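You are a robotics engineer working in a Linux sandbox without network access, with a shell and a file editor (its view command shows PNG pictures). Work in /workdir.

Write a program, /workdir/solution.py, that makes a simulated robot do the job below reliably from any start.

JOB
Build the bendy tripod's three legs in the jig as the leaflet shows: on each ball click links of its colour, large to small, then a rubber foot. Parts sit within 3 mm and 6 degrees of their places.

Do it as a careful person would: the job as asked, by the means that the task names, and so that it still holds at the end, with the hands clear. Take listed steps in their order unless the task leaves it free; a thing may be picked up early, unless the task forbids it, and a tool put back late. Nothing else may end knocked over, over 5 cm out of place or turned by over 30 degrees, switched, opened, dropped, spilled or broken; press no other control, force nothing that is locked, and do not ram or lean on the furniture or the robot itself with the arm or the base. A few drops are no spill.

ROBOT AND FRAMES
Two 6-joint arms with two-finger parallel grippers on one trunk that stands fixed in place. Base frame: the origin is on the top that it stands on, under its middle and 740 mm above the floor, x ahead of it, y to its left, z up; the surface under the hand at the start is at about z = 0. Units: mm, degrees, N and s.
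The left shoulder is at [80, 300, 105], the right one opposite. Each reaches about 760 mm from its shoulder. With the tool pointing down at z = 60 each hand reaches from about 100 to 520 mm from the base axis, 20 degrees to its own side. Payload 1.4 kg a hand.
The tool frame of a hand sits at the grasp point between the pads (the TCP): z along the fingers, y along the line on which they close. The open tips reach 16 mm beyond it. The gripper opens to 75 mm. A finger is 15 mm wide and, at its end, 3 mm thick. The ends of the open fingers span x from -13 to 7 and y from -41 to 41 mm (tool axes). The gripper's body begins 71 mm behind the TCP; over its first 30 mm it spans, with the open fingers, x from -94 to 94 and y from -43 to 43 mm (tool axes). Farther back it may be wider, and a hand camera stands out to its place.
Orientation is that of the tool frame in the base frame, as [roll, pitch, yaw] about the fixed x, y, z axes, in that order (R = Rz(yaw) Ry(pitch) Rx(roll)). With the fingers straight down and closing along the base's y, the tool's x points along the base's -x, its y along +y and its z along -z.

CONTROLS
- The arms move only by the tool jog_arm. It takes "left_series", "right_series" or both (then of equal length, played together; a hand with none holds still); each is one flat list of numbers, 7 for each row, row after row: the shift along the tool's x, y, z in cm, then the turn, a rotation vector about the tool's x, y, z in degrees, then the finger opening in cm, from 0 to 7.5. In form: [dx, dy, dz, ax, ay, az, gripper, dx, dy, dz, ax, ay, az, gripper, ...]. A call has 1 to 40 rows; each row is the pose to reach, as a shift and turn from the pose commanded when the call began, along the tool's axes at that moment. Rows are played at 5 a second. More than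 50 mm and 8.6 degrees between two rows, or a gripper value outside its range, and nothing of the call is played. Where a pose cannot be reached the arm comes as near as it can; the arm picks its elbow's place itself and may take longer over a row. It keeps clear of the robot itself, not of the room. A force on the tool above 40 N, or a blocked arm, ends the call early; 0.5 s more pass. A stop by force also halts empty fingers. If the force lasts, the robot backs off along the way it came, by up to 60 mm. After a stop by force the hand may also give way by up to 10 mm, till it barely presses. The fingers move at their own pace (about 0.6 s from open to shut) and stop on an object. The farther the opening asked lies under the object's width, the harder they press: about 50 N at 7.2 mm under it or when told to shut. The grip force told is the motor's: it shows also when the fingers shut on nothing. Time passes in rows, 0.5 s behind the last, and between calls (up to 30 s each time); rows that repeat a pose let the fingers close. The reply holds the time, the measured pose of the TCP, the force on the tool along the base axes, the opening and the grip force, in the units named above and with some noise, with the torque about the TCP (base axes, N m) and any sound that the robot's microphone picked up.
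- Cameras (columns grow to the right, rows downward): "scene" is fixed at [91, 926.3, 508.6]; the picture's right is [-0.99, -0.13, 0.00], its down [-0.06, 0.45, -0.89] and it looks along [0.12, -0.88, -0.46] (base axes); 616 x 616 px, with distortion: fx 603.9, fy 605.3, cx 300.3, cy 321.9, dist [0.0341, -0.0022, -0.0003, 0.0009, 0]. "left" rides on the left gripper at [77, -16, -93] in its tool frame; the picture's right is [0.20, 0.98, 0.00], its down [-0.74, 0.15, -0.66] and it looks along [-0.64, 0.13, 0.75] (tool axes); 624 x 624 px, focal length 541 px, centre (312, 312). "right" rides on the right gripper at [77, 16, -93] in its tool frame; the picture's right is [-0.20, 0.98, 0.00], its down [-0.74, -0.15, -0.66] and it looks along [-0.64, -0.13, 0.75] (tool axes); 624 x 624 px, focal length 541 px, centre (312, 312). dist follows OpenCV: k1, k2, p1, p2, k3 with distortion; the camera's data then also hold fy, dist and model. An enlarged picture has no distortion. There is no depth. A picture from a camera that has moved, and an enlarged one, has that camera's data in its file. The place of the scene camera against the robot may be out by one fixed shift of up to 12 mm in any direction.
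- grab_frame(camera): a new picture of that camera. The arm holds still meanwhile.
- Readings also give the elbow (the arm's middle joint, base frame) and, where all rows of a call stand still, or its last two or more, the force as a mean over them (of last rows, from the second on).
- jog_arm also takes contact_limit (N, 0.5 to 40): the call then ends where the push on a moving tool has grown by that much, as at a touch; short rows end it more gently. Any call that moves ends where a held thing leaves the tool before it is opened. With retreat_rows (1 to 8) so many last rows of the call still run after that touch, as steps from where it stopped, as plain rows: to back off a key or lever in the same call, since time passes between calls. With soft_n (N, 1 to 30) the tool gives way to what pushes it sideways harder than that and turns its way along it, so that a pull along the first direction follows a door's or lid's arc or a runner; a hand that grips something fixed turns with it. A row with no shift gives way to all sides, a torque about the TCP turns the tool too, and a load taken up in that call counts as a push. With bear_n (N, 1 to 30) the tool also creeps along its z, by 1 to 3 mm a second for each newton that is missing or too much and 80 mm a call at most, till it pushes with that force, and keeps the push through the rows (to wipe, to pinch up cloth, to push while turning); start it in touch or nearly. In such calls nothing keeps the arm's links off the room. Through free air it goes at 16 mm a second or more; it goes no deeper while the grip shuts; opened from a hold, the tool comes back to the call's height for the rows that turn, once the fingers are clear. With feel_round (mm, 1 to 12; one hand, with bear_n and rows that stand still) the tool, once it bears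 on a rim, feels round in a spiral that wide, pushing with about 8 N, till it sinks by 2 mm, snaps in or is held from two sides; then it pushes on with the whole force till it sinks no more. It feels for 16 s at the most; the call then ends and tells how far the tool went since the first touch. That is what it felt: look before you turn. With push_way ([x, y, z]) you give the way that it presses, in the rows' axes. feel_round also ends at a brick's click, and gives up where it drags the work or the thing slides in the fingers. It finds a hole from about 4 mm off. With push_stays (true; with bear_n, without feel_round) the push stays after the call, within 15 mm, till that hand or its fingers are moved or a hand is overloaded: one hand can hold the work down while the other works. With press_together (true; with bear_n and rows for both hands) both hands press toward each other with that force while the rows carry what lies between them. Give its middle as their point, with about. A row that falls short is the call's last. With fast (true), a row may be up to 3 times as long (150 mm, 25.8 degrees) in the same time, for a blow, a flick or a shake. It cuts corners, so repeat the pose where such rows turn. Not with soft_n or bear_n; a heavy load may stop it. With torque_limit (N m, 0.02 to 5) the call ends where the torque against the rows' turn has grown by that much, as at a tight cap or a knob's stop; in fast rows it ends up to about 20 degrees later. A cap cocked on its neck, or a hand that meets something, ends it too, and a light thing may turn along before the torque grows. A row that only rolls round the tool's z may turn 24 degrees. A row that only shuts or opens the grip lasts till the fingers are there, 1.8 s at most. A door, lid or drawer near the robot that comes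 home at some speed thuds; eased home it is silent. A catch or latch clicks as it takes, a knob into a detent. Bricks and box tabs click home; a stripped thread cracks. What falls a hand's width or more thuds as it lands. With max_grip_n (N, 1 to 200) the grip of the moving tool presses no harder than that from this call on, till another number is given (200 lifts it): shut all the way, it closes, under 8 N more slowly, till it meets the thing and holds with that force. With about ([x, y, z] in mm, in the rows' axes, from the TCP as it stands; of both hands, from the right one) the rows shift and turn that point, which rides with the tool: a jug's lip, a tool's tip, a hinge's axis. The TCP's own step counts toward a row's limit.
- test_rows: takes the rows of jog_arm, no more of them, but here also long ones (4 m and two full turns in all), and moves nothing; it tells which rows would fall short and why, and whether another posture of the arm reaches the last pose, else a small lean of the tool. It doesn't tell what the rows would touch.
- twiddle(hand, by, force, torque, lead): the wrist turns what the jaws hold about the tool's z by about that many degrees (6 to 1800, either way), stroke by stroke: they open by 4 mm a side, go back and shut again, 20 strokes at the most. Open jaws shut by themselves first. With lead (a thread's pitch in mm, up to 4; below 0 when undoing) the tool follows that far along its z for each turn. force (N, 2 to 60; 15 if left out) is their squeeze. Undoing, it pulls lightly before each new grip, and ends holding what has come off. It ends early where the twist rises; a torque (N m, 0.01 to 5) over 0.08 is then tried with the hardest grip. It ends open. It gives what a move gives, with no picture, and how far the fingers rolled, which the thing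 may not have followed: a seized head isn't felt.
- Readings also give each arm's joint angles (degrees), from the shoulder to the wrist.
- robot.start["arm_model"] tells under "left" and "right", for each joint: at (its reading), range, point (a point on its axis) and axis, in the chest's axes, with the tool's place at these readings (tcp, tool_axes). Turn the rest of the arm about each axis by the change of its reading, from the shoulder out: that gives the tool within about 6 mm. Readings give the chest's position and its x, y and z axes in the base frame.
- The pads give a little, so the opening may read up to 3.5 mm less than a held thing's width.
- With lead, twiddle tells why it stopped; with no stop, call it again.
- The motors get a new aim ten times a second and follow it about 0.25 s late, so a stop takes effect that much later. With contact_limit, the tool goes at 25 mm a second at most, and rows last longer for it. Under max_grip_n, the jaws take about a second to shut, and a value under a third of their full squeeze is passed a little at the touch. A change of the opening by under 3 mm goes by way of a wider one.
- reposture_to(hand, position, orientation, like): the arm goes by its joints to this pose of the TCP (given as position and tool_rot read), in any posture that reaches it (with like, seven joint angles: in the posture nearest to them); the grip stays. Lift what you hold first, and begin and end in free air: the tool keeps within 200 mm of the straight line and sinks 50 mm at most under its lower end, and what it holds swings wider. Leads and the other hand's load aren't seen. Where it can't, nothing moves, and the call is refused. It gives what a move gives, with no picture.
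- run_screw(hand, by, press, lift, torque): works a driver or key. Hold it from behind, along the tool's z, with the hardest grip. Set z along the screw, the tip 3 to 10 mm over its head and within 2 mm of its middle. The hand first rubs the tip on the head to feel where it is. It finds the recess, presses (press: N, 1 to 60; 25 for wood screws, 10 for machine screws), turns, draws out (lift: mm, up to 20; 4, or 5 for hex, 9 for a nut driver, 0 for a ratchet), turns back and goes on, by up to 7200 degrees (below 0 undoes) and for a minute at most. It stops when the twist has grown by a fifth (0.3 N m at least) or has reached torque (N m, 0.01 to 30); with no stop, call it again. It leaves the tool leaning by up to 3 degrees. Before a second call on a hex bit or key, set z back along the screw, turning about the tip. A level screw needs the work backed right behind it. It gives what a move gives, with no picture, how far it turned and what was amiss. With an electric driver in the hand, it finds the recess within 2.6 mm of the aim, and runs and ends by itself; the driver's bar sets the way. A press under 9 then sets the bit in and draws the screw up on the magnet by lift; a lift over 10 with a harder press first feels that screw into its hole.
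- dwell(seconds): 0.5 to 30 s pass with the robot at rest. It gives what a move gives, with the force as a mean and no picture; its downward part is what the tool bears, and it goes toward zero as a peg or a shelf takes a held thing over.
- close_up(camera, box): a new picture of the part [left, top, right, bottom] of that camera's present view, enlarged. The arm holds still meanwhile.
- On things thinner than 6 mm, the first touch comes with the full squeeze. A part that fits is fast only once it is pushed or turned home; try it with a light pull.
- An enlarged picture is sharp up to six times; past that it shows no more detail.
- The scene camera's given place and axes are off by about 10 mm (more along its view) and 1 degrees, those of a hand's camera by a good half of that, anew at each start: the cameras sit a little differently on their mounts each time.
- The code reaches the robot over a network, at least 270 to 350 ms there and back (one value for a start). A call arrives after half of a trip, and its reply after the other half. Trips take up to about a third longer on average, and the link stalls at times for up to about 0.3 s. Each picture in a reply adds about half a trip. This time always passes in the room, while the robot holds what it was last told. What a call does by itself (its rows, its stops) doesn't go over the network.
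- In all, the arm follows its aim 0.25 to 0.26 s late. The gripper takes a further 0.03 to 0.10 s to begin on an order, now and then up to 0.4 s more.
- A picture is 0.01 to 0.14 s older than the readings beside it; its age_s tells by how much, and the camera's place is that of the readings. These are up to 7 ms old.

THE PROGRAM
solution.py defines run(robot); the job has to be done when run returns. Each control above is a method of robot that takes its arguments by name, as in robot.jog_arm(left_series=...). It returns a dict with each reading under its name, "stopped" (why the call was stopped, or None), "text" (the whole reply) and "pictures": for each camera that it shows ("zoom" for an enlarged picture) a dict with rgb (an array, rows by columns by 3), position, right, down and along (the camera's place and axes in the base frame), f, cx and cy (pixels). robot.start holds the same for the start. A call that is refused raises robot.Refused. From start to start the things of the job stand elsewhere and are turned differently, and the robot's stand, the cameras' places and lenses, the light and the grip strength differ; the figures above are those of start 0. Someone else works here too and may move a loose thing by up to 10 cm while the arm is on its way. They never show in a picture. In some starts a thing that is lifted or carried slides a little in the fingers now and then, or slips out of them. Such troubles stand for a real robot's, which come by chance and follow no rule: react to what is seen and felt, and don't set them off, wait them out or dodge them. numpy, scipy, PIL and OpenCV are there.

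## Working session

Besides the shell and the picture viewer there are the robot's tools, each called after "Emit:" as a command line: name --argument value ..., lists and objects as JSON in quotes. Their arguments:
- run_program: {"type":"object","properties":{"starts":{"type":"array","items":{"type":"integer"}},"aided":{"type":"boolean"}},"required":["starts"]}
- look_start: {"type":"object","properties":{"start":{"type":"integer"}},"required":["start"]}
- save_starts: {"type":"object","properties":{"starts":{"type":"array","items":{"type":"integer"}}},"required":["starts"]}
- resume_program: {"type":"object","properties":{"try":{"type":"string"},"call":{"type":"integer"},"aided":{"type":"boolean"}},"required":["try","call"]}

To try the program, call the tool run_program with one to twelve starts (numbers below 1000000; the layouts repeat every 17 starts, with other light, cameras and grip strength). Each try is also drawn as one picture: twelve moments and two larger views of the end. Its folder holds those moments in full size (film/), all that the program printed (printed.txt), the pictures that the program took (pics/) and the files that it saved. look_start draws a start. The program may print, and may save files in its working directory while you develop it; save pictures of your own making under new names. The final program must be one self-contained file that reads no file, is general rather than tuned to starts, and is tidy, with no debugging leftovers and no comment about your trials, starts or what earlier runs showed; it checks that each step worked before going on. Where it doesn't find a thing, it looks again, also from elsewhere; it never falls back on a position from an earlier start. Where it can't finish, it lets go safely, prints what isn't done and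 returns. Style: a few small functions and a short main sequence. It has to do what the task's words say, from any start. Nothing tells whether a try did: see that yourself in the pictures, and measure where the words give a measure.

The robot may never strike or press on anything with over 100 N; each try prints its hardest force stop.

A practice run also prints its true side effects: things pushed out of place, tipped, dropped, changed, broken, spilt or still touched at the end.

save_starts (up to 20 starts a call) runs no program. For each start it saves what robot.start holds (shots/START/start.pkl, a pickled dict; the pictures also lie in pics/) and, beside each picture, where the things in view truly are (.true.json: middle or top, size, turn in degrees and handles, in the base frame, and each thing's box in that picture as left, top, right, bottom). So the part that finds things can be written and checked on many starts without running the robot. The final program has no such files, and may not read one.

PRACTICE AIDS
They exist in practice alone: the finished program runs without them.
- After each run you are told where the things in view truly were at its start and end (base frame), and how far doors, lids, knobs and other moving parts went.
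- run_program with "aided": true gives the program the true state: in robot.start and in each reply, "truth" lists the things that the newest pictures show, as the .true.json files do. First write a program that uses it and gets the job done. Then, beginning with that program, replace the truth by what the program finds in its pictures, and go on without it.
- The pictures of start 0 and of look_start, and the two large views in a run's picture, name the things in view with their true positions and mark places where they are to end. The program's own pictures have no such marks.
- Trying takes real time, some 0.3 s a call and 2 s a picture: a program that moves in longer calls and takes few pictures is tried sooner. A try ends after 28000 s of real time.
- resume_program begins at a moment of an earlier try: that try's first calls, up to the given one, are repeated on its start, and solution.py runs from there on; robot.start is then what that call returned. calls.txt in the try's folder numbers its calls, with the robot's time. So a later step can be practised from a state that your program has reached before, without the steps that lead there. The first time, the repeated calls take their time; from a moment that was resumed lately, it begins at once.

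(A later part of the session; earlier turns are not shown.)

```bash
cd /workdir && cat src/c_bench.py src/d_plan.py
```

```text
# ---------------------------------------------------------------- what stands on the table

Sighting = namedtuple('Sighting', 'arm read_q seen blur')
# Each piece as upright posts that enclose it: height of the top, radius.
POSTS = {'stud': [(60, 16.5), (82, 11.5)], 'large': [(27, 16.5), (55, 11)], 'medium': [(26, 14.5), (49.5, 9.5)],
         'small': [(25, 12.5), (44, 8)], 'foot': [(30, 12.5)]}
CELL, MAP_CORNER, MAP_SIZE = 4., np.array([-100., -700., 0.]), (225, 350)
MAP_POINTS = MAP_CORNER + CELL * np.stack([*np.indices(MAP_SIZE), np.zeros(MAP_SIZE)], -1)


class Mark:
    """A piece and the sightings of it. Once the piece has gone from there, the mark only serves the calibration."""

    def __init__(self, piece, sightings):
        self.piece, self.sightings, self.there, self.failed = piece, sightings, True, []


def sighting(view, piece):
    """Where a camera saw a piece, in the camera's own frame; one of unknown kind is placed only roughly."""
    seen = (middle(piece) - view.place) @ view.axes
    sideways = (.5 if piece.kind else 2.5) + .003 * seen[2]
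    return Sighting(view.arm, view.read_q, seen, (sideways, sideways, seen[2] * (.025 if piece.kind else 9)))


def agree(view, expected, seen):
    """Whether a piece was seen where another is expected, as far as one picture can tell."""
    off, distance = (middle(seen) - middle(expected)) @ view.axes, np.linalg.norm(middle(seen) - view.place)
    ray = unit((middle(seen) - view.place) @ view.axes)
    return abs(off @ ray) < 10 + .08 * distance and np.linalg.norm(np.cross(off, ray)) < 9 + .015 * distance


def vacant(view, piece):
    """Whether the picture shows bare table where the piece should be."""
    pixels = view.project(middle(piece)) + view.scale(middle(piece)) * np.vstack([4 * RING, 10 * RING])
    return view.shows(pixels).all() and probe(view.share['table'], pixels[None]).mean() > .9


def calibrate(arms, marks):
    """Adjusts the arms' errors and the marks' places so that they best explain all sightings."""
    size = len(ERROR_SIZE)
    middles = np.array([middle(mark.piece) for mark in marks])
    rows = [[(i, *s[1:]) for i, mark in enumerate(marks) for s in mark.sightings if s.arm is arm] for arm in arms]
    rows = [[np.array(column) for column in zip(*row)] for row in rows]

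    def misfit(x):
        places = middles + np.pad(x[2 * size:].reshape(-1, 2), ((0, 0), (0, 1)))
        parts = []
        for arm, errors, row in zip(arms, x[:2 * size].reshape(2, size), rows):
            if row:
                index, read_q, seen, blur = row
                place, axes = arm.camera(read_q, errors)
                expected = np.einsum('ni,nij->nj', places[index] - place, axes)
                off = (np.c_[expected[:, :2] * seen[:, 2:] / expected[:, 2:], expected[:, 2]] - seen) / blur
                parts.append(off / (1 + (off ** 2).sum(1, keepdims=True) / 9) ** .3)
            place, axes = arm.mount(errors)
            for tip, direction in arm.fingertips:
                seen = (tip - place) @ axes
                parts.append((seen[:2] - direction * seen[2]) / .25)
            parts.append((errors - ERROR_USUAL) / ERROR_SIZE)
        return np.concatenate([part.ravel() for part in parts] + [x[2 * size:] / 100])

    x = least_squares(misfit, np.r_[arms[0].errors, arms[1].errors, np.zeros(2 * len(marks))], ftol=1e-3).x
    for arm, errors in zip(arms, x[:2 * size].reshape(2, size)):
        arm.set_errors(errors)
    for mark, shift in zip(marks, x[2 * size:].reshape(-1, 2)):
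        mark.piece = mark.piece._replace(base=mark.piece.base + [*shift, 0])


def landmarks(found, gate):
    """Groups finds (score, piece, view) of one kind and colour that lie together; the best supported come first."""
    marks = []
    while found:
        groups = [[b for b in found if b[1][:2] == a[1][:2] and np.hypot(*(a[1].base - b[1].base)[:2]) < gate]
                  for a in found]
        group = max(groups, key=lambda group: sum(score for score, _, _ in group))
        piece = group[0][1]._replace(base=np.median([p.base for _, p, _ in group], 0) * (1, 1, 0), axis=UP)
        marks.append(Mark(piece, [sighting(view, seen) for _, seen, view in group]))
        found = [b for b in found if not any(b is member for member in group)
                 and (b[1].colour != piece.colour or np.hypot(*(b[1].base - piece.base)[:2]) > 20)]
    return marks


def calibrate_roughly(arms, views):
    """Makes the patches of colour that the views show fall together on the table."""
    patches = [(view, colour, pixel) for view in views for colour, pixel, ground in blobs(view) if ground == 'table']
    for gate in (70, 40, 20):
        for view in views:
            view.aim()
        found = [(1, Piece(None, colour, view.at_height(pixel, 16) * (1, 1, 0), UP), view) for view, colour, pixel in patches]
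        calibrate(arms, [mark for mark in landmarks(found, gate) if len(mark.sightings) > 1])


def table_map(views):
    """For each cell of the table's plane: 1 where the table was seen, -1 where only something else, 0 if unseen."""
    points = MAP_POINTS.reshape(-1, 3)
    seen, bare = np.zeros((2, len(points)), bool)
    for view in views:
        pixels = view.project(points)
        shown = view.shows(pixels) & (np.linalg.norm(points - view.place, axis=1) < 900)
        seen |= shown
        bare |= shown & (probe(view.share['table'], pixels.reshape(*MAP_SIZE, 2)).ravel() > .5)
    return (2. * bare - seen).reshape(MAP_SIZE).astype(np.float32)


def find_leaflet(ground):
    """Middle of the leaflet's lower edge and the azimuth in which it leans back."""
    offsets = CELL * (np.indices((131, 131)) - 65).transpose(1, 2, 0)
    best = -np.inf, None, None
    for azimuth in np.arange(-70., 71., 2.):
        behind, along = offsets @ heading(azimuth)[:2], abs(offsets @ heading(azimuth + 90)[:2])
        pattern = (abs(behind) < 32) * np.where(behind < 0, along < 240, 4. * (along < 240) - 5. * (along < 210))
        score = cv2.filter2D(ground, -1, pattern.astype(np.float32), borderType=cv2.BORDER_CONSTANT)
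        cell = np.unravel_index(score.argmax(), score.shape)
        best = max(best, (score[cell], MAP_POINTS[cell], azimuth), key=lambda entry: entry[0])
    return best[1:]


def head_pose(studs):
    """Centre of the head, and the azimuth of its orange stud, from two or three studs."""
    places = np.array([complex(*stud.base[:2]) for stud in studs])
    model = STUD_RADIUS * np.exp(1j * np.radians([STUD_TURN[stud.colour] for stud in studs]))
    turn = np.angle(((places - places.mean()) * (model - model.mean()).conj()).sum())
    centre = places.mean() - model.mean() * np.exp(1j * turn)
    return np.array([centre.real, centre.imag, 0]), np.degrees(turn)


def posts(piece):
    """Upright posts that enclose a piece: x, y, height of the top, radius."""
    if upright(piece):
        return [(*(piece.base + h * UP), r) for h, r in POSTS[piece.kind]]
    return [(*(piece.base + max(h - 16, 10) * piece.axis)[:2], WIDTH[piece.kind], r + 5) for h, r in POSTS[piece.kind]]


def beyond(*gaps):
    """Distance to a convex body, from how far a point lies beyond each of its faces."""
    return np.sqrt(sum(np.maximum(gap, 0) ** 2 for gap in gaps))


class Bench:
    """What is known of the table: the head with what is built on it, the loose parts and the leaflet."""

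    def __init__(self, robot):
        self.arms = [Arm(robot, 'left'), Arm(robot, 'right')]
        self.marks, self.studs = [], []
        self.built = dict.fromkeys(STUD_TURN, 0)
        self.ground = self.leaflet = None

    @property
    def head(self):
        return head_pose([mark.piece for mark in self.studs])

    def other(self, arm):
        return self.arms[arm is self.arms[0]]

    def loose(self, kind=None, colour=None):
        return [mark for mark in self.marks if mark.there and (kind is None or mark.piece[:2] == (kind, colour))]

    def needed(self, kind, colour):
        """How many such parts the legs still lack."""
        return sum(self.built[leg] <= KINDS.index(kind) for leg in STUD_TURN if colour in (leg, 'black'))

    def seat(self, leg, kind):
        """The piece of this kind as it is to sit on a leg."""
        centre, turn = self.head
        base = centre + STUD_RADIUS * heading(turn + STUD_TURN[leg]) + SEAT[kind] * UP
        return Piece(kind, 'black' if kind == 'foot' else leg, base, UP)

    def leg(self, leg):
        return [self.seat(leg, kind) for kind in ('stud', *KINDS[:self.built[leg]])]

    def legs(self):
        return [piece for leg in STUD_TURN for piece in self.leg(leg)]

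    def fixed_distance(self, points):
        """How far points are from the jig, the leaflet, the robot's post and the arms' feet."""
        height = points[..., 2]
        (centre, turn), (edge, lean) = self.head, self.leaflet
        u, v = ((points - centre) @ heading(turn + quarter) for quarter in (0, 90))
        behind, along = ((points - edge) @ heading(lean + quarter) for quarter in (0, 90))
        return np.min([beyond(abs(u) - 53, abs(v) - 53, height - 46), beyond(np.hypot(u, v) - 49, height - 58),
                       beyond(abs(along) - 210, .45 * height - .89 * behind, height - 265, behind - 193),
                       beyond(np.hypot(points[..., 0], points[..., 1]) - np.where(height < 85, 60, 35))], 0)

    def distance(self, points, spare=None):
        """How far points are from everything on the table, but for what stands at the place spare."""
        standing = [post for piece in self.legs() + [mark.piece for mark in self.loose()]
                    if spare is None or np.hypot(*(waist(piece) - spare)[:2]) > 12 for post in posts(piece)]
        nearest = self.fixed_distance(points)
        x, y, z = np.moveaxis(points, -1, 0).copy()
        for post_x, post_y, top, radius in standing:
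            nearest = np.minimum(nearest, beyond(np.hypot(x - post_x, y - post_y) - radius, z - top))
        return nearest

    def plausible(self, piece):
        """Whether a loose part can stand there."""
        return self.fixed_distance(piece.base) > 18 and self.on_table(piece.base, 30).any()

    def on_table(self, place, within):
        return self.ground[np.linalg.norm(MAP_POINTS - place * (1, 1, 0), axis=2) < within] > 0

    def calibrate(self):
        calibrate(self.arms, [mark for mark in self.marks + self.studs if mark.sightings])

    def take_stock(self, views):
        """Calibrates the arms on the views, and finds the head, the leaflet and the parts in them."""
        for arm, shut in itertools.product(self.arms, (True, False)):
            arm.fingertips += find_fingertips([view for view in views if view.arm is arm and (view.width < 20) == shut])
        calibrate_roughly(self.arms, views)
        marks = landmarks([(*find, view) for view in views for find in standing_pieces(view.aim())], 18)
        studs = [[mark for mark in marks if mark.piece[:2] == ('stud', colour)] for colour in STUD_TURN]
        heads = [head for count in (3, 2) for some in itertools.combinations(studs, count) for head in itertools.product(*some)
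                 if all(abs(np.linalg.norm(a.piece.base - b.piece.base) - 54) < 7 for a, b in itertools.combinations(head, 2))]
        if not heads:
            raise Setback('the head was not found')
        self.studs = list(max(heads, key=lambda head: sum(len(mark.sightings) for mark in head)))
        self.ground = table_map(views)
        self.leaflet = find_leaflet(self.ground)
        for mark in marks:
            kind, colour = mark.piece[:2]
            if kind != 'stud' and self.plausible(mark.piece) and len(self.loose(kind, colour)) < self.needed(kind, colour):
                self.marks.append(mark)
        self.calibrate()
        self.ground = table_map([view.aim() for view in views])
        self.leaflet = find_leaflet(self.ground)

    def see_parts(self, view):
        """Brings the loose parts up to date with a view; tells whether any has been moved."""
        known = self.loose()
        for mark in known:
            mark.there = not vacant(view, mark.piece)
        for score, piece in standing_pieces(view.hide(self.legs())):
            if piece.kind == 'stud' or not self.needed(*piece[:2]) or not self.plausible(piece):
                continue
            near = [mark for mark in self.loose() if mark.piece.colour == piece.colour and agree(view, mark.piece, piece)]
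            if near and near[0].piece.kind == piece.kind:
                near[0].sightings.append(sighting(view, piece))
            elif not near and score > .7 and np.linalg.norm(piece.base - view.place) < 450:
                self.marks.append(Mark(piece._replace(base=piece.base * (1, 1, 0), axis=UP), [sighting(view, piece)]))
        return self.loose() != known
# ---------------------------------------------------------------- planning

Approach = namedtuple('Approach', 'cost azimuth away')
TILTS = (-40, -32, -22, -12, 0, 12, 17, 22, 27, 32, 38, 45)
PICK_SLACK, RELEASE_SLACK = 18, 11          # how much wider than a part the fingers open
GRIP = np.array([-1., 0., 11.])             # where a part's waist sits between the fingers
HOVER = 32                                  # height over its seat at which a part is lined up
SELF_RIGHTING = 24                          # a part let go with less lean than this falls onto its base


def hand_spheres(arm, opening, held):
    """The hand, and what it holds, as rows of x, y, z and radius in the tool's frame."""
    fingers = [(x, sign * (opening / 2 + y), z, 0) for z, back, thick in FINGER for sign in (-1, 1)
               for y, count in ((0, 2), (thick, 2 + int((6 - back) / 12))) for x in np.linspace(back, 6, count)]
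    body = [(x, y, -83, 14) for x in np.linspace(-82, -5, 5) for y in (-29, -10, 10, 29)]
    motor = [(-44, 0, z, 31) for z in (-110, -140, -170, -195)]
    camera = np.linspace((89, -18 * arm.sign, -105, 19), (-15, 0, -128, 6), 7)
    load = [(*(held.base + h * held.axis), WIDTH[held.kind] / 2) for h in (12, 30)] if held else []
    return np.array([*fingers, *body, *motor, *camera, *load], float)


def link_spheres(q, joints):
    """Centres of spheres of radius 42 that enclose the arm's links, from the shoulder out."""
    shoulder, elbow, wrist, cross = joints
    motor = cross + 65 * unit(np.cross(cross - wrist, heading(q[..., 0] - 90)))
    return np.moveaxis([*np.linspace(shoulder, elbow, 7), *np.linspace(elbow, wrist, 7), cross, motor], 0, -2)


def own_clearance(arm, q, opening):
    """How much farther than the robot insists on the hand stays from the foot, shoulder and upper arm that carry it."""
    tcp, axes, (shoulder, elbow, _, _) = forward(arm.foot, arm.reading_at(q))
    spheres = np.array([(81, -19 * arm.sign, -110, 16), (-31, 0, -171, 60)]
                       + [(-3, sign * (opening / 2 + y), z, 10) for sign in (-1, 1) for y, z in ((30, -62), (15, -5))])
    hand = tcp[:, None] + spheres[:, :3] @ axes.transpose(0, 2, 1)
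    own = np.concatenate([np.linspace(shoulder, arm.foot + 20 * UP, 4), np.linspace(shoulder, elbow, 12)[1:]])
    gaps = np.linalg.norm(hand - own[:, :, None], axis=3) - np.r_[50, [43] * 14][:, None, None]
    return gaps.min(0) - spheres[:, 3]


def clearance(bench, arm, q, opening, held=None, spare=None, floor=-99):
    """For rows of joint angles, how near the arm comes to the things, to the other, parked arm and to itself."""
    tcp, axes, joints = forward(arm.base, q)
    spheres = hand_spheres(arm, opening, held)
    hand, radius = tcp[:, None] + spheres[:, :3] @ axes.transpose(0, 2, 1), spheres[:, 3]
    links, height = link_spheres(q, joints), hand[..., 2] - radius
    other = bench.other(arm)
    other_tcp, _, other_joints = forward(other.base, other.parked)
    others = np.vstack([link_spheres(other.parked, other_joints), np.linspace(other_tcp, other_joints[3], 4),
                        other.foot + np.outer((20, 70), UP)])
    gaps = [bench.distance(hand, spare) - radius, bench.distance(links) - 42, height - floor,
            height[:, spheres[:, 2] < -40], own_clearance(arm, q, opening) + 4,
            np.linalg.norm(np.hstack([hand[:, ::4], links])[:, :, None] - others, axis=3).min(2) - 85]
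    return np.hstack(gaps).min(1)


def approach(bench, arm, point, tilt, opening, azimuths=None):
    """The best azimuth and way out for fingers round a waist at this point; its cost is infinite if there is none."""
    best, raised = Approach(np.inf, None, None), point[2] > 50
    straight = azimuth_of(point - arm.base)
    azimuths = straight + np.arange(-105, 106, 7.5) if azimuths is None else azimuths
    axes = leaning(azimuths, tilt)
    for rank, away in enumerate((-68 * axes[:, :, 2], 30 * UP - 44 * heading(azimuths))[:1 + raised]):
        stops = (point - axes @ GRIP)[:, None] + np.stack([0 * away, away / 4, away / 2, away,
                                                           0 * away + (HOVER if raised else 20) * UP], 1)
        q = inverse(arm.base, stops, axes[:, None])
        leeway = arm.leeway(q).min(1)
        usable = np.flatnonzero(leeway > 0)
        if len(usable):
            room = clearance(bench, arm, q[usable].reshape(-1, 6), opening, spare=point).reshape(-1, 5).min(1)
            lens = stops[usable, 4] + axes[usable] @ arm.given_mount[0]
            sight = bench.distance(np.linspace(lens, point - 6 * UP, 16)[:-2], point).min(0)
            cost = (np.where(room < 3, np.inf, (np.maximum(15 - room, 0) / 4) ** 2) + np.maximum(12 - sight, 0) / 4
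                    + np.maximum(4 - leeway[usable], 0) / 2 + (wrapped(azimuths[usable] - straight) / 50) ** 2 + rank / 2)
            if cost.min() < best.cost:
                best = Approach(cost.min(), azimuths[usable[cost.argmin()]], away[usable[cost.argmin()]])
    return best


def taking(bench, arm, piece, tilt):
    azimuths = None if upright(piece) else azimuth_of(piece.axis) + np.array([0, 180])
    return approach(bench, arm, waist(piece), tilt, WIDTH[piece.kind] + PICK_SLACK, azimuths)


def leaving(bench, arm, piece, tilt):
    return approach(bench, arm, waist(piece), tilt, WIDTH[piece.kind] + RELEASE_SLACK)


def grip_tilt(held):
    """The tool's tilt at which a held piece stands upright."""
    return np.degrees(np.arctan2(-held.axis[0], -held.axis[2]))


def grasped(piece, azimuth, tilt):
    """The piece in the frame of a tool that has taken it with this azimuth and tilt."""
    axis = unit(piece.axis @ leaning(azimuth, tilt) * (1, 0, 1))
    return piece._replace(base=GRIP - WAIST * axis, axis=axis)


def release_tilt(held):
    """The tool's tilt for putting a held piece down: so that it stands if that can be done, else so that it lies."""
    tilt = grip_tilt(held)
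    nearest = np.clip(tilt, TILTS[0], TILTS[-1])
    return nearest if abs(tilt - nearest) < SELF_RIGHTING else np.clip(tilt - 95 * np.sign(tilt), TILTS[0], TILTS[-1])


def ways_to_take(bench, marks):
    """The cost of taking each marked part with each arm and tilt; a moderate lean is best, for one that stands."""
    costs = {}
    for way in itertools.product(marks, bench.arms, TILTS):
        mark, arm, tilt = way
        plan = taking(bench, arm, mark.piece, tilt)
        if plan.cost < np.inf:
            held = grasped(mark.piece, plan.azimuth, tilt)
            awkward = abs(tilt - 22) / 12 if upright(mark.piece) else abs(grip_tilt(held) - release_tilt(held)) / 5
            costs[way] = plan.cost + awkward + 8 * mark.failed.count((arm, tilt))
    return costs


def free_spot(bench, arm, held, taker, next_tilt):
    """A roomy place on the table to leave a held piece, from which the taker can take it with the next tilt."""
    tilt = release_tilt(held)
    if not upright(put_on_table(held, np.zeros(3), 0, tilt)):
        taker, next_tilt = arm, TILTS[0] if grip_tilt(held) > 0 else TILTS[-1]
    bare = cv2.distanceTransform((bench.ground > 0).astype(np.uint8), cv2.DIST_L2, 5) * CELL
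    spots = MAP_POINTS[::6, ::6][bare[::6, ::6] > 35]
    merit = np.minimum(bench.distance(spots), 90) - .03 * np.linalg.norm(spots - arm.pose[0], axis=1)
    for each, lean in ((arm, tilt), (taker, next_tilt)):
        merit -= .4 * np.maximum(abs(np.linalg.norm(spots - each.base, axis=1) - 275 - 2.2 * lean) - 60, 0)
    best = np.inf, None
    for rank, spot in enumerate(spots[np.argsort(-merit)[:80]]):
        if rank / 10 > best[0]:
            break
        plan = leaving(bench, arm, put_on_table(held, spot, 0, tilt), tilt)
        if plan.cost < np.inf and bench.distance(spot) > 45:
            onward = taking(bench, taker, put_on_table(held, spot, plan.azimuth, tilt), next_tilt).cost
            best = min(best, (plan.cost + min(onward, 30) + rank / 10, spot), key=lambda entry: entry[0])
    if best[1] is None:
        raise Setback(f'there is no free place for the {name(held)}')
    return best[1]


def put_on_table(held, spot, azimuth, tilt):
    """A held piece as it comes to rest when let go over a spot."""
    lean = grip_tilt(held) - tilt
    if abs(lean) < SELF_RIGHTING + 5:
        return held._replace(base=spot, axis=UP)
    return lying(held, spot, azimuth + (0 if lean > 0 else 180))


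def route(bench, arm, goal):
    """Joint angles to pass through on the way to the goal, well clear of everything."""
    def room(q):
        return clearance(bench, arm, q, max(arm.width, arm.opening), arm.held, floor=42)

    azimuth, radius, height = np.array(list(itertools.product(range(-100, 101, 20), (150, 220, 300, 380), (110, 175, 240))), float).T
    nodes = inverse(arm.base, arm.base + radius[:, None] * heading(azimuth) + height[:, None] * UP, leaning(azimuth, 25))
    nodes = nodes[arm.leeway(nodes) > 0]
    nodes = np.vstack([arm.q, goal, nodes[room(nodes) > 25]])
    tcps = forward(arm.base, nodes)[0]
    length = np.linalg.norm(tcps - tcps[:, None], axis=2) + np.linalg.norm(nodes - nodes[:, None], axis=2) + 60
    cost, known, least = length.copy(), set(), min(4, room(nodes[:2]).min() - 1)
    while True:
        previous = dijkstra(cost, indices=0, return_predecessors=True)[1]
        if previous[1] < 0:
            raise Setback(f'the {arm.side} arm finds no free way')
        path = [1]
        while path[0] != 0:
            path.insert(0, previous[path[0]])
        unknown = set(zip(path, path[1:])) - known
        if not unknown:
            return nodes[path[1:]]
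        for a, b in unknown:
            gaps = room(np.linspace(nodes[a], nodes[b], int(length[a, b] / 18)))
            cost[a, b] *= np.inf if gaps.min() < least else 1 + .04 * np.mean(np.maximum(25 - gaps, 0) ** 2)
        known |= unknown
```

```bash
cd /workdir && cat src/e_steps.py dev/hook.py dev/off.py dev/t_plan.py dev/all.sh dev/mk.sh dev/ed.py dev/ov.py
```

```text
# ---------------------------------------------------------------- the steps

# Postures of the left arm in which its camera looks down from high up: opening, base joint angles, other joints.
SWEEPS = ((0., (50, 10, -30, -70), (-37, 93, 79, -16, -108)),
          (75., (-46, -11, 29, 69, 104), (-36, 95, 81, -43, -105)),
          (75., (95, 50, 5, -40), (-40, 110, 80, -35, -105)))


def sweep(arm):
    """Views of the table from above, taken by a parked arm."""
    views = []
    for opening, swings, posture in SWEEPS:
        arm.opening = opening
        for swing in swings:
            arm.swing_to(arm.mirrored((swing, *posture)))
            views.append(arm.look())
    arm.swing_to(arm.mirrored((45, *SWEEPS[1][2])))
    arm.swing_to(arm.parked)
    return views


def survey(bench):
    for arm in bench.arms:
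        arm.slide_to(arm.foot + 180 * heading(arm.q[0]) + 225 * UP, leaning(arm.q[0], 22), pace=1)
        arm.swing_to(arm.parked)
    bench.take_stock([view for arm in bench.arms for view in sweep(arm)])


def park(bench, arm):
    if abs(arm.q - arm.parked).max() > 8:
        for q in route(bench, arm, arm.parked):
            arm.swing_to(q)


def travel(bench, arm, tcp, axes):
    """Brings the tool to a pose in free air, with the other arm parked."""
    park(bench, bench.other(arm))
    for q in route(bench, arm, arm.joints_for(tcp, axes)):
        arm.swing_to(q)
    if np.linalg.norm(arm.pose[0] - tcp) > 5:
        arm.slide_to(tcp, axes)


def search(bench, piece):
    """Looks over the table again for a part that is not where it was."""
    for arm in sorted(bench.arms, key=lambda arm: -abs(arm.q - arm.parked).max()):
        for each in (arm, bench.other(arm)):
            park(bench, each)
        for view in sweep(arm):
            bench.see_parts(view)
        if bench.loose(*piece[:2]):
            return
    raise Setback(f'the {name(piece)} was not found')


def measure_part(bench, view, mark, near, search):
    """The marked part, fitted anew near a known pose."""
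    others = bench.legs() + [other.piece for other in bench.loose() if other is not mark]
    view = view.aim().hide(in_front(view, near, others))
    turns = (.3, .3, .3) if upright(near) else (4, 4, 8)
    (piece,), (support,), (shown,) = fit(view, [near], (search, search, search / 2, *turns), search)
    if shown < .3 or support < .6 or filled(view, piece) < .4:
        mark.there = False
        raise Setback(f'the {name(near)} has gone from its place')
    return piece


def measure_held(arm, view):
    """Brings the pose of the held part up to date; it is taken to have turned only if that fits clearly better."""
    hand = view.from_tool()
    (held,), (support,), _ = fit(hand, [arm.held], (2, .5, 2, .3, .4, .3), search=3, play=1)
    if support < .85:
        turns = [turned([0, lean, 0]) for lean in (0, -10, 10, -22, 22, -35, 35)]
        slid = max([fit(hand, [carried(arm.held, GRIP - turn @ GRIP, turn)], (5, .5, 5, .5, 4, .5), search=8)
                    for turn in turns], key=lambda found: found.support[0])
        if slid.support[0] > support + .13:
            held = slid.pieces[0]
    arm.held = held


def measure_legs(bench, view, search):
    """Fits all that is built as one body; returns the piece, its support and its shown share by leg and kind."""
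    found = fit(view, bench.legs(), (search, search, search / 2, .5, .5, 1), search)
    if np.dot(found.support, found.shown) < .55 * max(sum(found.shown), .6):
        raise Setback('the legs do not show as they should')
    keys = [(leg, piece.kind) for leg in STUD_TURN for piece in bench.leg(leg)]
    return dict(zip(keys, zip(*found)))


def pick(bench, mark, arm, tilt):
    """Takes a part by its waist and lifts it."""
    piece, opening = mark.piece, WIDTH[mark.piece.kind] + PICK_SLACK
    plan = taking(bench, arm, piece, tilt)
    axes = leaning(plan.azimuth, tilt)
    tcp, arm.opening = waist(piece) - axes @ GRIP, opening
    travel(bench, arm, tcp + plan.away, axes)
    view = arm.look()
    if bench.see_parts(view):
        raise Setback('a part has been moved')
    bench.calibrate()
    mark.failed.append((arm, tilt))
    try:
        for share, search, within in ((.3, 10, 2.5), (0, 4, 1.5)):
            piece = measure_part(bench, view if share else arm.look(), mark, piece, search)
            if not upright(piece):
                axes = leaning(plan.azimuth + wrapped(azimuth_of(piece.axis) - azimuth_of(mark.piece.axis)), tilt)
            tcp = waist(piece) - axes @ GRIP
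            if share and np.linalg.norm(arm.pose[0] - tcp - plan.away) > 5:
                arm.slide_to(tcp + plan.away, axes)
            arm.slide_to(tcp + share * plan.away, axes, within)
        here, now = arm.pose
        arm.set_fingers(0)
        mark.there = False
        if abs(arm.width - WIDTH[piece.kind]) > 2:
            arm.set_fingers(opening)
            raise Setback(f'the fingers did not close on the {name(piece)}')
        arm.held = piece._replace(base=(piece.base - here) @ now * (1, 0, 1), axis=unit(piece.axis @ now * (1, 0, 1)))
        arm.slide_to(tcp + 12 * UP, axes)
    finally:
        arm.slide_to(tcp + plan.away + 5 * UP, axes)
        if not arm.held:
            bench.see_parts(arm.look())
    measure_held(arm, arm.look())


def press(arm, tcp, limit):
    """Lowers the tool over tcp till a snap, or till the command leads the tool by limit; then eases off."""
    start, sent, lead = arm.pose[0], np.zeros(3), np.zeros(3)
    while not arm.heard('snap') and lead[2] > -limit and arm.pose[0][2] > tcp[2] - 8:
        step = np.r_[(tcp - arm.pose[0])[:2] * (.7 if lead[2] > -4 else .3), -3]
        arm.nudge(step)
        sent += step
        lead = sent - (arm.pose[0] - start)
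    arm.nudge(max(-lead[2] - 2, 0) * UP)


def let_go(arm, away):
    tcp, axes = arm.pose
    width, arm.held = WIDTH[arm.held.kind], None
    arm.set_fingers(width + RELEASE_SLACK)
    arm.slide_to(tcp + away, axes)


def set_down(bench, arm, spot):
    """Leaves the held part on the table, upright if the grip allows."""
    tilt = release_tilt(arm.held)
    plan = leaving(bench, arm, put_on_table(arm.held, spot, 0, tilt), tilt)
    axes = leaning(plan.azimuth, tilt)
    travel(bench, arm, spot + 20 * UP - axes @ GRIP + plan.away, axes)
    measure_held(arm, arm.look())
    hanging = carried(arm.held, np.zeros(3), axes)
    tcp = spot - waist(hanging) * (1, 1, 0) - lowest(hanging) * UP
    arm.slide_to(tcp + 20 * UP, axes)
    arm.slide_to(tcp + 7 * UP, axes, 2)
    arm.sounds.clear()
    press(arm, tcp, 6)
    bench.marks.append(Mark(put_on_table(arm.held, spot, plan.azimuth, tilt), []))
    let_go(arm, plan.away)


def holding(held, base, azimuth, axis=UP):
    """The tool pose, turned to the azimuth, that brings a held piece's base to a place and its axis nearly upright."""
    axes = leaning(azimuth, grip_tilt(held))
    axes = turned(np.degrees(np.cross(axes @ held.axis, axis))) @ axes
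    return base - axes @ held.base, axes


def joining_pose(bench, arm, leg, azimuth, search):
    """The tool pose that seats the held part on a leg, from one picture that shows both."""
    view, under = arm.look(), bench.leg(leg)[-1].kind
    measure_held(arm, view)
    view = view.hide([carried(arm.held, *arm.pose)])
    found = measure_legs(bench, view, search)
    below = found[leg, under][0]
    view = view.hide(in_front(view, below, [piece for piece, _, _ in found.values()]))
    (below,), (support,), (shown,) = fit(view, [below], (.7, .7, .3, .4, .4, .4), play=1.5)
    if support < .45 and shown > .3:
        raise Setback(f'the ball for the {name(arm.held)} does not show')
    return holding(arm.held, below.base + (SEAT[arm.held.kind] - SEAT[under]) * below.axis, azimuth, below.axis)


def click_on(bench, arm, leg):
    """Lines the held part up with the ball on top of a leg, presses it on and lets go."""
    seat, under = bench.seat(leg, arm.held.kind), bench.leg(leg)[-1].kind
    plan = leaving(bench, arm, seat, grip_tilt(arm.held))
    if plan.cost == np.inf:
        raise Setback(f'the {arm.side} arm cannot bring the {name(seat)} to its ball')
    tcp, axes = holding(arm.held, seat.base, plan.azimuth)
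    travel(bench, arm, tcp + HOVER * UP, axes)
    arm.sounds.clear()
    try:
        for search, gap in ((12, 12), (3, 2.5)):
            tcp, axes = joining_pose(bench, arm, leg, plan.azimuth, search)
            arm.slide_to(tcp + (SEAT[under] + sum(BALL[under]) - SEAT[seat.kind] + gap) * UP, axes, 1.5)
        press(arm, tcp, 36)
    finally:
        if arm.held and arm.heard('snap'):
            bench.built[leg] += 1
            let_go(arm, plan.away)
        else:
            arm.slide_to(tcp + HOVER * UP, axes)
    if arm.held:
        raise Setback(f'the {name(seat)} did not snap on')
    check_legs(bench, arm.look())


def check_legs(bench, view):
    """Makes sure that the top piece of each leg is there, and lets the sight of the head refine the calibration."""
    found = measure_legs(bench, view, 6)
    for mark in bench.studs:
        mark.sightings.append(sighting(view, found[mark.piece.colour, 'stud'][0]))
    bench.calibrate()
    for leg in STUD_TURN:
        piece, support, shown = found[leg, bench.leg(leg)[-1].kind]
        if bench.built[leg] and shown > .5 and support < .3:
            bench.built[leg] -= 1
            raise Setback(f'the {name(piece)} is not on its leg')


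def add_piece(bench, leg):
    """One go at the next piece of a leg: mounts it, or moves it or what stands in its way to a better place."""
    seat = bench.seat(leg, KINDS[bench.built[leg]])
    puts = {(arm, tilt): leaving(bench, arm, seat, tilt).cost for arm in bench.arms for tilt in TILTS}
    best_put = min(puts, key=lambda way: puts[way] + abs(way[1] - 22) / 12)
    for arm in bench.arms:
        if arm.held:
            set_down(bench, arm, free_spot(bench, arm, arm.held, *best_put))
    if not bench.loose(*seat[:2]):
        search(bench, seat)
    wanted = bench.loose(*seat[:2])
    takes = ways_to_take(bench, wanted)
    direct = {way: cost + puts[way[1:]] for way, cost in takes.items() if upright(way[0].piece)}
    if direct and min(direct.values()) < min(takes.values()) + puts[best_put] + 9:
        mark, arm, tilt = min(direct, key=direct.get)
        pick(bench, mark, arm, tilt)
        click_on(bench, arm, leg)
        return
    takes = takes or ways_to_take(bench, [mark for mark in bench.loose()
                                          if np.linalg.norm(mark.piece.base - wanted[0].piece.base) < 130])
    if not takes or puts[best_put] == np.inf:
        raise Setback(f'the {name(seat)} is out of reach')
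    mark, arm, tilt = min(takes, key=takes.get)
    pick(bench, mark, arm, tilt)
    set_down(bench, arm, free_spot(bench, arm, arm.held, *best_put))


def build(bench):
    """Builds level by level, as the leaflet does, and the legs farthest from the arms first."""
    order = sorted(STUD_TURN, key=lambda leg: -min(np.linalg.norm(bench.seat(leg, 'stud').base - arm.base)
                                                   for arm in bench.arms))
    goes = Counter()
    while todo := [leg for leg in order if bench.built[leg] < len(KINDS) and goes[leg, bench.built[leg]] < 8]:
        leg = min(todo, key=bench.built.get)
        goes[leg, bench.built[leg]] += 1
        try:
            add_piece(bench, leg)
        except Setback as setback:
            print(f'Setback: {setback}.')
            if 'slipped' in str(setback):
                bench.arms[0].robot.dwell(seconds=3)
                for camera in ('scene', 'left', 'right'):
                    bench.arms[0].robot.grab_frame(camera=camera)
            if 'not found' in str(setback):
                return


def run(robot):
    bench = Bench(robot)
    survey(bench)
    build(bench)
    for arm in bench.arms:
        park(bench, arm)
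    print(bench.built)


# ======================= dev hook (not part of the final program)
import pickle as _pk, time as _time, traceback as _tb
np.set_printoptions(precision=1, suppress=True, linewidth=220)
_dbg = open('dbg.txt', 'w'); _LOG = []; _FITS = []
def dbg(*a): print(len(_LOG) - 1, *a, file=_dbg, flush=True)
class _Proxy:
    def __init__(s, robot):
        s.robot = robot; s.start = robot.start; s.Refused = robot.Refused; _LOG.append(('start', {}, s.strip(robot.start)))
    def strip(s, r):
        r = dict(r); r['pictures'] = {k: {a: b for a, b in p.items() if a != 'rgb'} for k, p in (r.get('pictures') or {}).items()}; return r
    def __getattr__(s, n):
        def call(**k):
            r = getattr(s.robot, n)(**k); _LOG.append((n, k, s.strip(r)))
            snd = [l for l in r['text'].splitlines() if l.startswith('heard')]
            if snd or r.get('stopped'): dbg('   !!', r.get('stopped'), snd)
            return r
        return call
_run = run
def run(robot):
    t = _time.process_time()
    try: _run(_Proxy(robot))
    except Exception: dbg(_tb.format_exc()); raise
    finally:
        _pk.dump((_LOG, _FITS), open('log.pkl', 'wb')); dbg('cpu', round(_time.process_time() - t), 'clock', [r['clock'] for _, _, r in _LOG if 'clock' in r][-1])
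def _truth():
    for n, k, r in _LOG[::-1]:
        if r.get('truth') is not None and n in ('grab_frame', 'start'): return r['truth']
    return []
def _near(piece):
    c = [t for t in _truth() if t['name'] == name(piece)]
    return min(c, key=lambda t: np.linalg.norm(np.array(t['centre']) - middle(piece))) if c else None
_tag = [None]
def _wrap(n, before=None, after=None, tag=False):
    if n not in globals(): return
    f = globals()[n]
    def w(*a, **k):
        if before: before(*a, **k)
        old = _tag[0]
        if tag: _tag[0] = n
        try: r = f(*a, **k)
        except Setback as e: dbg('  SETBACK in', n, e, _sup() if n.startswith('meas') else ''); raise
        finally: _tag[0] = old
        if after: after(r, *a, **k)
        return r
    globals()[n] = w
_vi = View.__init__
def _init(s, *a): _vi(s, *a); s.index = len(_LOG) - 1
View.__init__ = _init
_last = [None]
def _fit_after(r, view, *a, **k):
    _last[0] = r
    if _tag[0]: _FITS.append((_tag[0], view.index, view.place, view.axes, [tuple(p) for p in r.pieces], r.support, r.shown))
_wrap('fit', after=_fit_after)
def _sup(): return ' '.join(f'{s:.2f}/{h:.2f}' for s, h in zip(_last[0].support, _last[0].shown))
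def _m(r, *a, **k):
    p = _last[0].pieces[0]; t = _near(p)
    dbg('  measure', r is not None, p.base, _sup(), t and p.base[:2] - t['centre'][:2])
_wrap('measure_part', after=_m, tag=True)
def _mh(r, arm, *a, **k):
    h = arm.held; w = carried(h, *arm.pose); t = _near(w)
    dbg('  held', h.base, f'tilt {np.degrees(np.arctan2(-h.axis[0], -h.axis[2])):.1f} side {np.degrees(h.axis[1]):.1f}', _sup(), 'w', round(arm.width, 1), 'world', w.base, np.degrees(w.axis[:2]), t and (t['centre'], t.get('tilt')))
_wrap('measure_held', after=_mh, tag=True)
def _ml(r, *a, **k):
    dbg('  legs', _sup(), _last[0].pieces[0].base, np.degrees(_last[0].pieces[0].axis[:2]), [(t['centre'], t.get('tilt')) for t in map(_near, [p for p in _last[0].pieces if p.kind != 'stud']) if t][-3:])
_wrap('measure_legs', after=_ml, tag=True)
_wrap('pick', before=lambda b, mark, arm, tilt, *a, **k: dbg('PICK', name(mark.piece), mark.piece.base, arm.side, tilt, 'clock', [r['clock'] for _, _, r in _LOG if 'clock' in r][-1]))
_wrap('click_on', before=lambda b, arm, leg: dbg('CLICK', leg))
_wrap('set_down', before=lambda b, arm, spot, *a: dbg('DOWN', spot))
_wrap('search', before=lambda *a: dbg('SEARCH', a[1:]))
_wrap('survey', after=lambda r, b: dbg('survey', b.head, b.leaflet, len(b.marks), *[a.errors for a in b.arms]))
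_wrap('joining_pose', after=lambda r, b, arm, *a: dbg('  below', _sup(), 'off', arm.pose[0] - r[0], rotvec_of(r[1] @ arm.pose[1].T)), tag=True)
_pi = [0]
def _pb(arm, tcp, *a): _pi[0] = len(_LOG); dbg('  press from', arm.pose[0] - tcp)
def _pa(r, arm, tcp, *a):
    J = [x[2] for x in _LOG[_pi[0] - 8:] if x[0] == 'jog_arm']; J = J[-(len(_LOG) - _pi[0]) - 1:]; s = arm.side
    dbg('  press', arm.heard('snap'), 'end', arm.pose[0] - tcp, 'z', np.array([j[s + '_position'][2] - J[0][s + '_position'][2] for j in J[1:]]), 'fz', np.array([j[s + '_wrist_force'][2] for j in J]).round().astype(int))
_wrap('press', before=_pb, after=_pa)
"""offline helpers: load a run's log with pictures"""
import pickle, glob, cv2, numpy as np, types, sys, time
def load(run):
    L, F = pickle.load(open(run + '/log.pkl', 'rb'))
    files = {}
    for f in sorted(glob.glob(run + '/pics/*.png'), key=lambda f: int(f.split('/')[-1].split('_')[0])): files.setdefault(f.split('_')[-1][:-4], []).append(f)
    for n, k, r in L:
        for cam, p in r['pictures'].items():
            if files.get(cam): p['file'] = files[cam].pop(0)
    return L, F
def pic(p):
    p = dict(p); p['rgb'] = cv2.imread(p['file'])[..., ::-1].copy(); return p
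def src(*names):
    g = {}
    for n in names: exec(compile(open('/workdir/src/' + n + '.py').read(), n, 'exec'), g)
    return g
def truth(L, upto=None):
    T = {}
    for n, k, r in L[:upto]:
        for t in r.get('truth') or []: T.setdefault((t['name'], tuple(t['centre'])), t)
    return list(T.values())
def views(g, L, upto=None):
    robot = types.SimpleNamespace(start=L[0][2]); arms = [g['Arm'](robot, s) for s in ('left', 'right')]; V = []
    for n, k, r in L[1:upto]:
        if n == 'grab_frame':
            a = arms[k['camera'] == 'right']; rr = {'pictures': {a.side: pic(r['pictures'][a.side])}}
            robot.grab_frame = lambda camera: rr; V.append(a.look())
        elif 'clock' in r:
            for a in arms: a.note(r)
    return arms, V
def draw(g, v, pieces, gamma=.7, im=None, col=(0, 255, 0)):
    if im is None: im = ((v.image[..., ::-1] / 255) ** gamma * 255).astype(np.uint8).copy()
    for pts, n, _ in g['visible_outlines'](v, pieces):
        for u in v.project(pts): cv2.circle(im, tuple(np.round(u * 16).astype(int)), 10, col, -1, cv2.LINE_AA, 4)
    return im
def mont(ims, n, size=None, out='/workdir/pics/a.png'):
    if size: ims = [cv2.resize(i, (size, size), interpolation=cv2.INTER_AREA) for i in ims]
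    ims = list(ims)
    while len(ims) % n: ims.append(np.zeros_like(ims[0]))
    cv2.imwrite(out, np.vstack([np.hstack(ims[i:i + n]) for i in range(0, len(ims), n)]))
np.set_printoptions(precision=1, suppress=True, linewidth=220)
class Replay:
    """views of a run with the camera places that the run used"""
    def __init__(s, g, run):
        s.g = g; s.L, s.F = load(run); s.robot = types.SimpleNamespace(start=s.L[0][2]); s.arms = {k: g['Arm'](s.robot, k) for k in ('left', 'right')}
        for k in s.arms: s.raw(next(i for i, x in enumerate(s.L) if x[0] == 'grab_frame' and x[1]['camera'] == k))
    def raw(s, i):
        a = s.arms[s.L[i][1]['camera']]; a.note(next(x[2] for x in s.L[i::-1] if 'clock' in x[2] and 'left_position' in x[2]))
        rr = {'pictures': {a.side: pic(s.L[i][2]['pictures'][a.side])}}; s.robot.grab_frame = lambda camera: rr
        return a.look()
    def view(s, f):
        v = s.raw(f[1]); v = v.from_tool() if f[0] == 'measure_held' else v; v.place, v.axes = f[2], f[3]
        return v, [s.g['Piece'](*p) for p in f[4]]
import sys,json,re; sys.path.insert(0,'/workdir/dev'); from off import *
g=src('a_head','b_vision','c_bench','d_plan','e_steps'); UP=g['UP']; Piece=g['Piece']; Mark=g['Mark']; GRIP=g['GRIP']
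def world(s):
    st=pickle.load(open(f'shots/{s}/start.pkl','rb')); T={}
    for f in glob.glob(f'shots/{s}/pics/*.true.json'):
        for t in json.load(open(f))['things']: T[t['name'],tuple(t['centre'])]=t
    b=g['Bench'](types.SimpleNamespace(start=st))
    for t in T.values():
        w=t['name'].split(); c=np.array([*t['centre'][:2],0.])
        if w[-1]=='link': b.marks.append(Mark(Piece(w[0],w[1],c,UP),[]))
        if w[-1]=='foot': b.marks.append(Mark(Piece('foot','black',c,UP),[]))
        if w[-1]=='head': b.studs=[Mark(Piece('stud',k,c+31*g['heading'](t['yaw']+90.+a),UP),[]) for k,a in g['STUD_TURN'].items()]
        if w[-1]=='leaflet': b.leaflet=c-96.5*g['heading'](t['yaw']+90.),t['yaw']+90.
    P=g['MAP_POINTS']; b.ground=np.where((b.distance(P)>0)&(abs(P[...,1])<560)&(P[...,0]>90)&(P[...,0]<650),1,-1)
    return b
def put(arm,q): arm.read_pose=g['forward'](arm.foot,arm.reading_at(q))[:2]
def simulate(b):
    out=[]
    for a in b.arms: put(a,a.parked)
    def go(arm,tcp,axes):
        o=b.other(arm); put(o,o.parked); R=g['route'](b,arm,arm.joints_for(tcp,axes)); path=np.vstack([np.linspace(x,y,30) for x,y in zip([arm.q,*R],R)])
        out.append(f"v{len(R)-1}/{g['clearance'](b,arm,path,max(arm.width,arm.opening),arm.held).min():.0f}"); put(arm,R[-1])
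    def pick(b,mark,arm,tilt):
        p=g['taking'](b,arm,mark.piece,tilt); h=g['grasped'](mark.piece,p.azimuth,tilt); out.append(f"|{mark.piece.kind[0]}{mark.piece.colour[0]}{'' if g['upright'](mark.piece) else '_LY'} {arm.side[0].upper()}{tilt} {g['wrapped'](p.azimuth-g['azimuth_of'](mark.piece.base-arm.base)):.0f}:{p.cost:.1f}")
        ax=g['leaning'](p.azimuth,tilt); tcp=g['waist'](mark.piece)-ax@GRIP; arm.width=arm.opening=g['WIDTH'][h.kind]+18; go(arm,tcp+p.away,ax); arm.held=h; mark.there=False; arm.width=30; arm.opening=0; put(arm,arm.joints_for(tcp+p.away+5*UP,ax))
    def click(b,arm,leg):
        seat=b.seat(leg,arm.held.kind); p=g['leaving'](b,arm,seat,g['grip_tilt'](arm.held)); out.append(f">{p.azimuth-g['azimuth_of'](seat.base-arm.base):.0f}:{p.cost:.1f}")
        go(arm,*g['holding'](arm.held,seat.base+32*UP,p.azimuth)); tcp,ax=g['holding'](arm.held,seat.base,p.azimuth); put(arm,arm.joints_for(tcp+p.away,ax)); arm.held=None; b.built[leg]+=1
    def down(b,arm,spot):
        tilt=g['release_tilt'](arm.held); p=g['leaving'](b,arm,g['put_on_table'](arm.held,spot,0,tilt),tilt); out.append(f'RELAY{spot[:2]}t{tilt:.0f}:{p.cost:.1f}'); ax=g['leaning'](p.azimuth,tilt)
        go(arm,spot+20*UP-ax@GRIP+p.away,ax); b.marks.append(Mark(g['put_on_table'](arm.held,spot,p.azimuth,tilt),[])); arm.held=None
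    def search(b,piece): b.built[[k for k in b.built if np.allclose(b.seat(k,piece.kind).base,piece.base)][0]]+=1; raise g['Setback']('')
    g.update(pick=pick,click_on=click,set_down=down,search=search,print=lambda t:len(t)>12 and out.append('!!'+t))
    return out
if __name__=='__main__':
  for s in map(int,sys.argv[1:]):
    b=world(s); t0=time.time(); out=simulate(b); g['build'](b)
    txt=' '.join(out).split('|')
    odd=[t for t in txt if '!!' in t or 'RELAY' in t or any(float(x)>6 for x in re.findall(r':([\d.]+)',t)) or any(int(x)<9 for x in re.findall(r'/(-?\d+)',t))]
    print(s,round(time.time()-t0),'s',len(txt)-1,'|'.join(odd),flush=True)
cd /workdir; sh dev/mk.sh src/[a-z]_*.py dev/hook.py
cd /workdir; cat "$@" > solution.py; python3 -m py_compile solution.py
def sub(path, *pairs):
    s=open('/workdir/'+path).read()
    for a,b in zip(pairs[::2],pairs[1::2]):
        assert a in s, a
        s=s.replace(a,b)
    open('/workdir/'+path,'w').write(s)
def between(path,a,b,new):
    s=open('/workdir/'+path).read(); i=s.index(a); j=s.index(b,i) if b else len(s); open('/workdir/'+path,'w').write(s[:i]+new+s[j:])
"""overlay: python3 dev/ov.py run ncols size idx[:x0,y0,w] ..."""
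import sys; sys.path.insert(0,'/workdir/dev'); from off import *
g=src('a_head','b_vision'); run=sys.argv[1]; L,F=load(run); n=int(sys.argv[2]); size=int(sys.argv[3]); ims=[]
for spec in sys.argv[4:]:
    i=int(spec.split(':')[0]); box=list(map(int,spec.split(':')[1].split(','))) if ':' in spec else (0,0,624)
    p=pic(list(L[i][2]['pictures'].values())[0]); k=size/box[2]
    im=((p['rgb'][box[1]:box[1]+box[2],box[0]:box[0]+box[2],::-1]/255.)**.65*255).astype(np.uint8); im=cv2.resize(im,(size,size),interpolation=cv2.INTER_CUBIC if k>1 else cv2.INTER_AREA)
    last={}
    for f in F:
        if f[1]==i and (f[0] not in last or f[0]!='measure_held' or f[5][0]>=last[f[0]][5][0]-.03): last[f[0]]=f
    for tag,_,place,axes,pieces,sup,shown in last.values():
        v=g['View'].__new__(g['View']); v.place,v.axes,v.focal,v.centre=place,axes,p['f'],np.array([p['cx'],p['cy']])-.5; v.blind=np.zeros((624,624),np.uint8)
        for pts,_,_ in g['visible_outlines'](v,[g['Piece'](*x) for x in pieces]):
            for u in (v.project(pts)+.5-box[:2])*k-.5: cv2.circle(im,tuple(np.round(u*16).astype(int)),12,(0,255,255) if 'held' in tag else (0,255,0),-1,cv2.LINE_AA,4)
    cv2.putText(im,str(i),(3,16),0,.55,(0,255,255),1); ims.append(im)
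mont(ims,n)
```

```bash
cd /workdir && sh dev/all.sh
```

```text
(no output)
```

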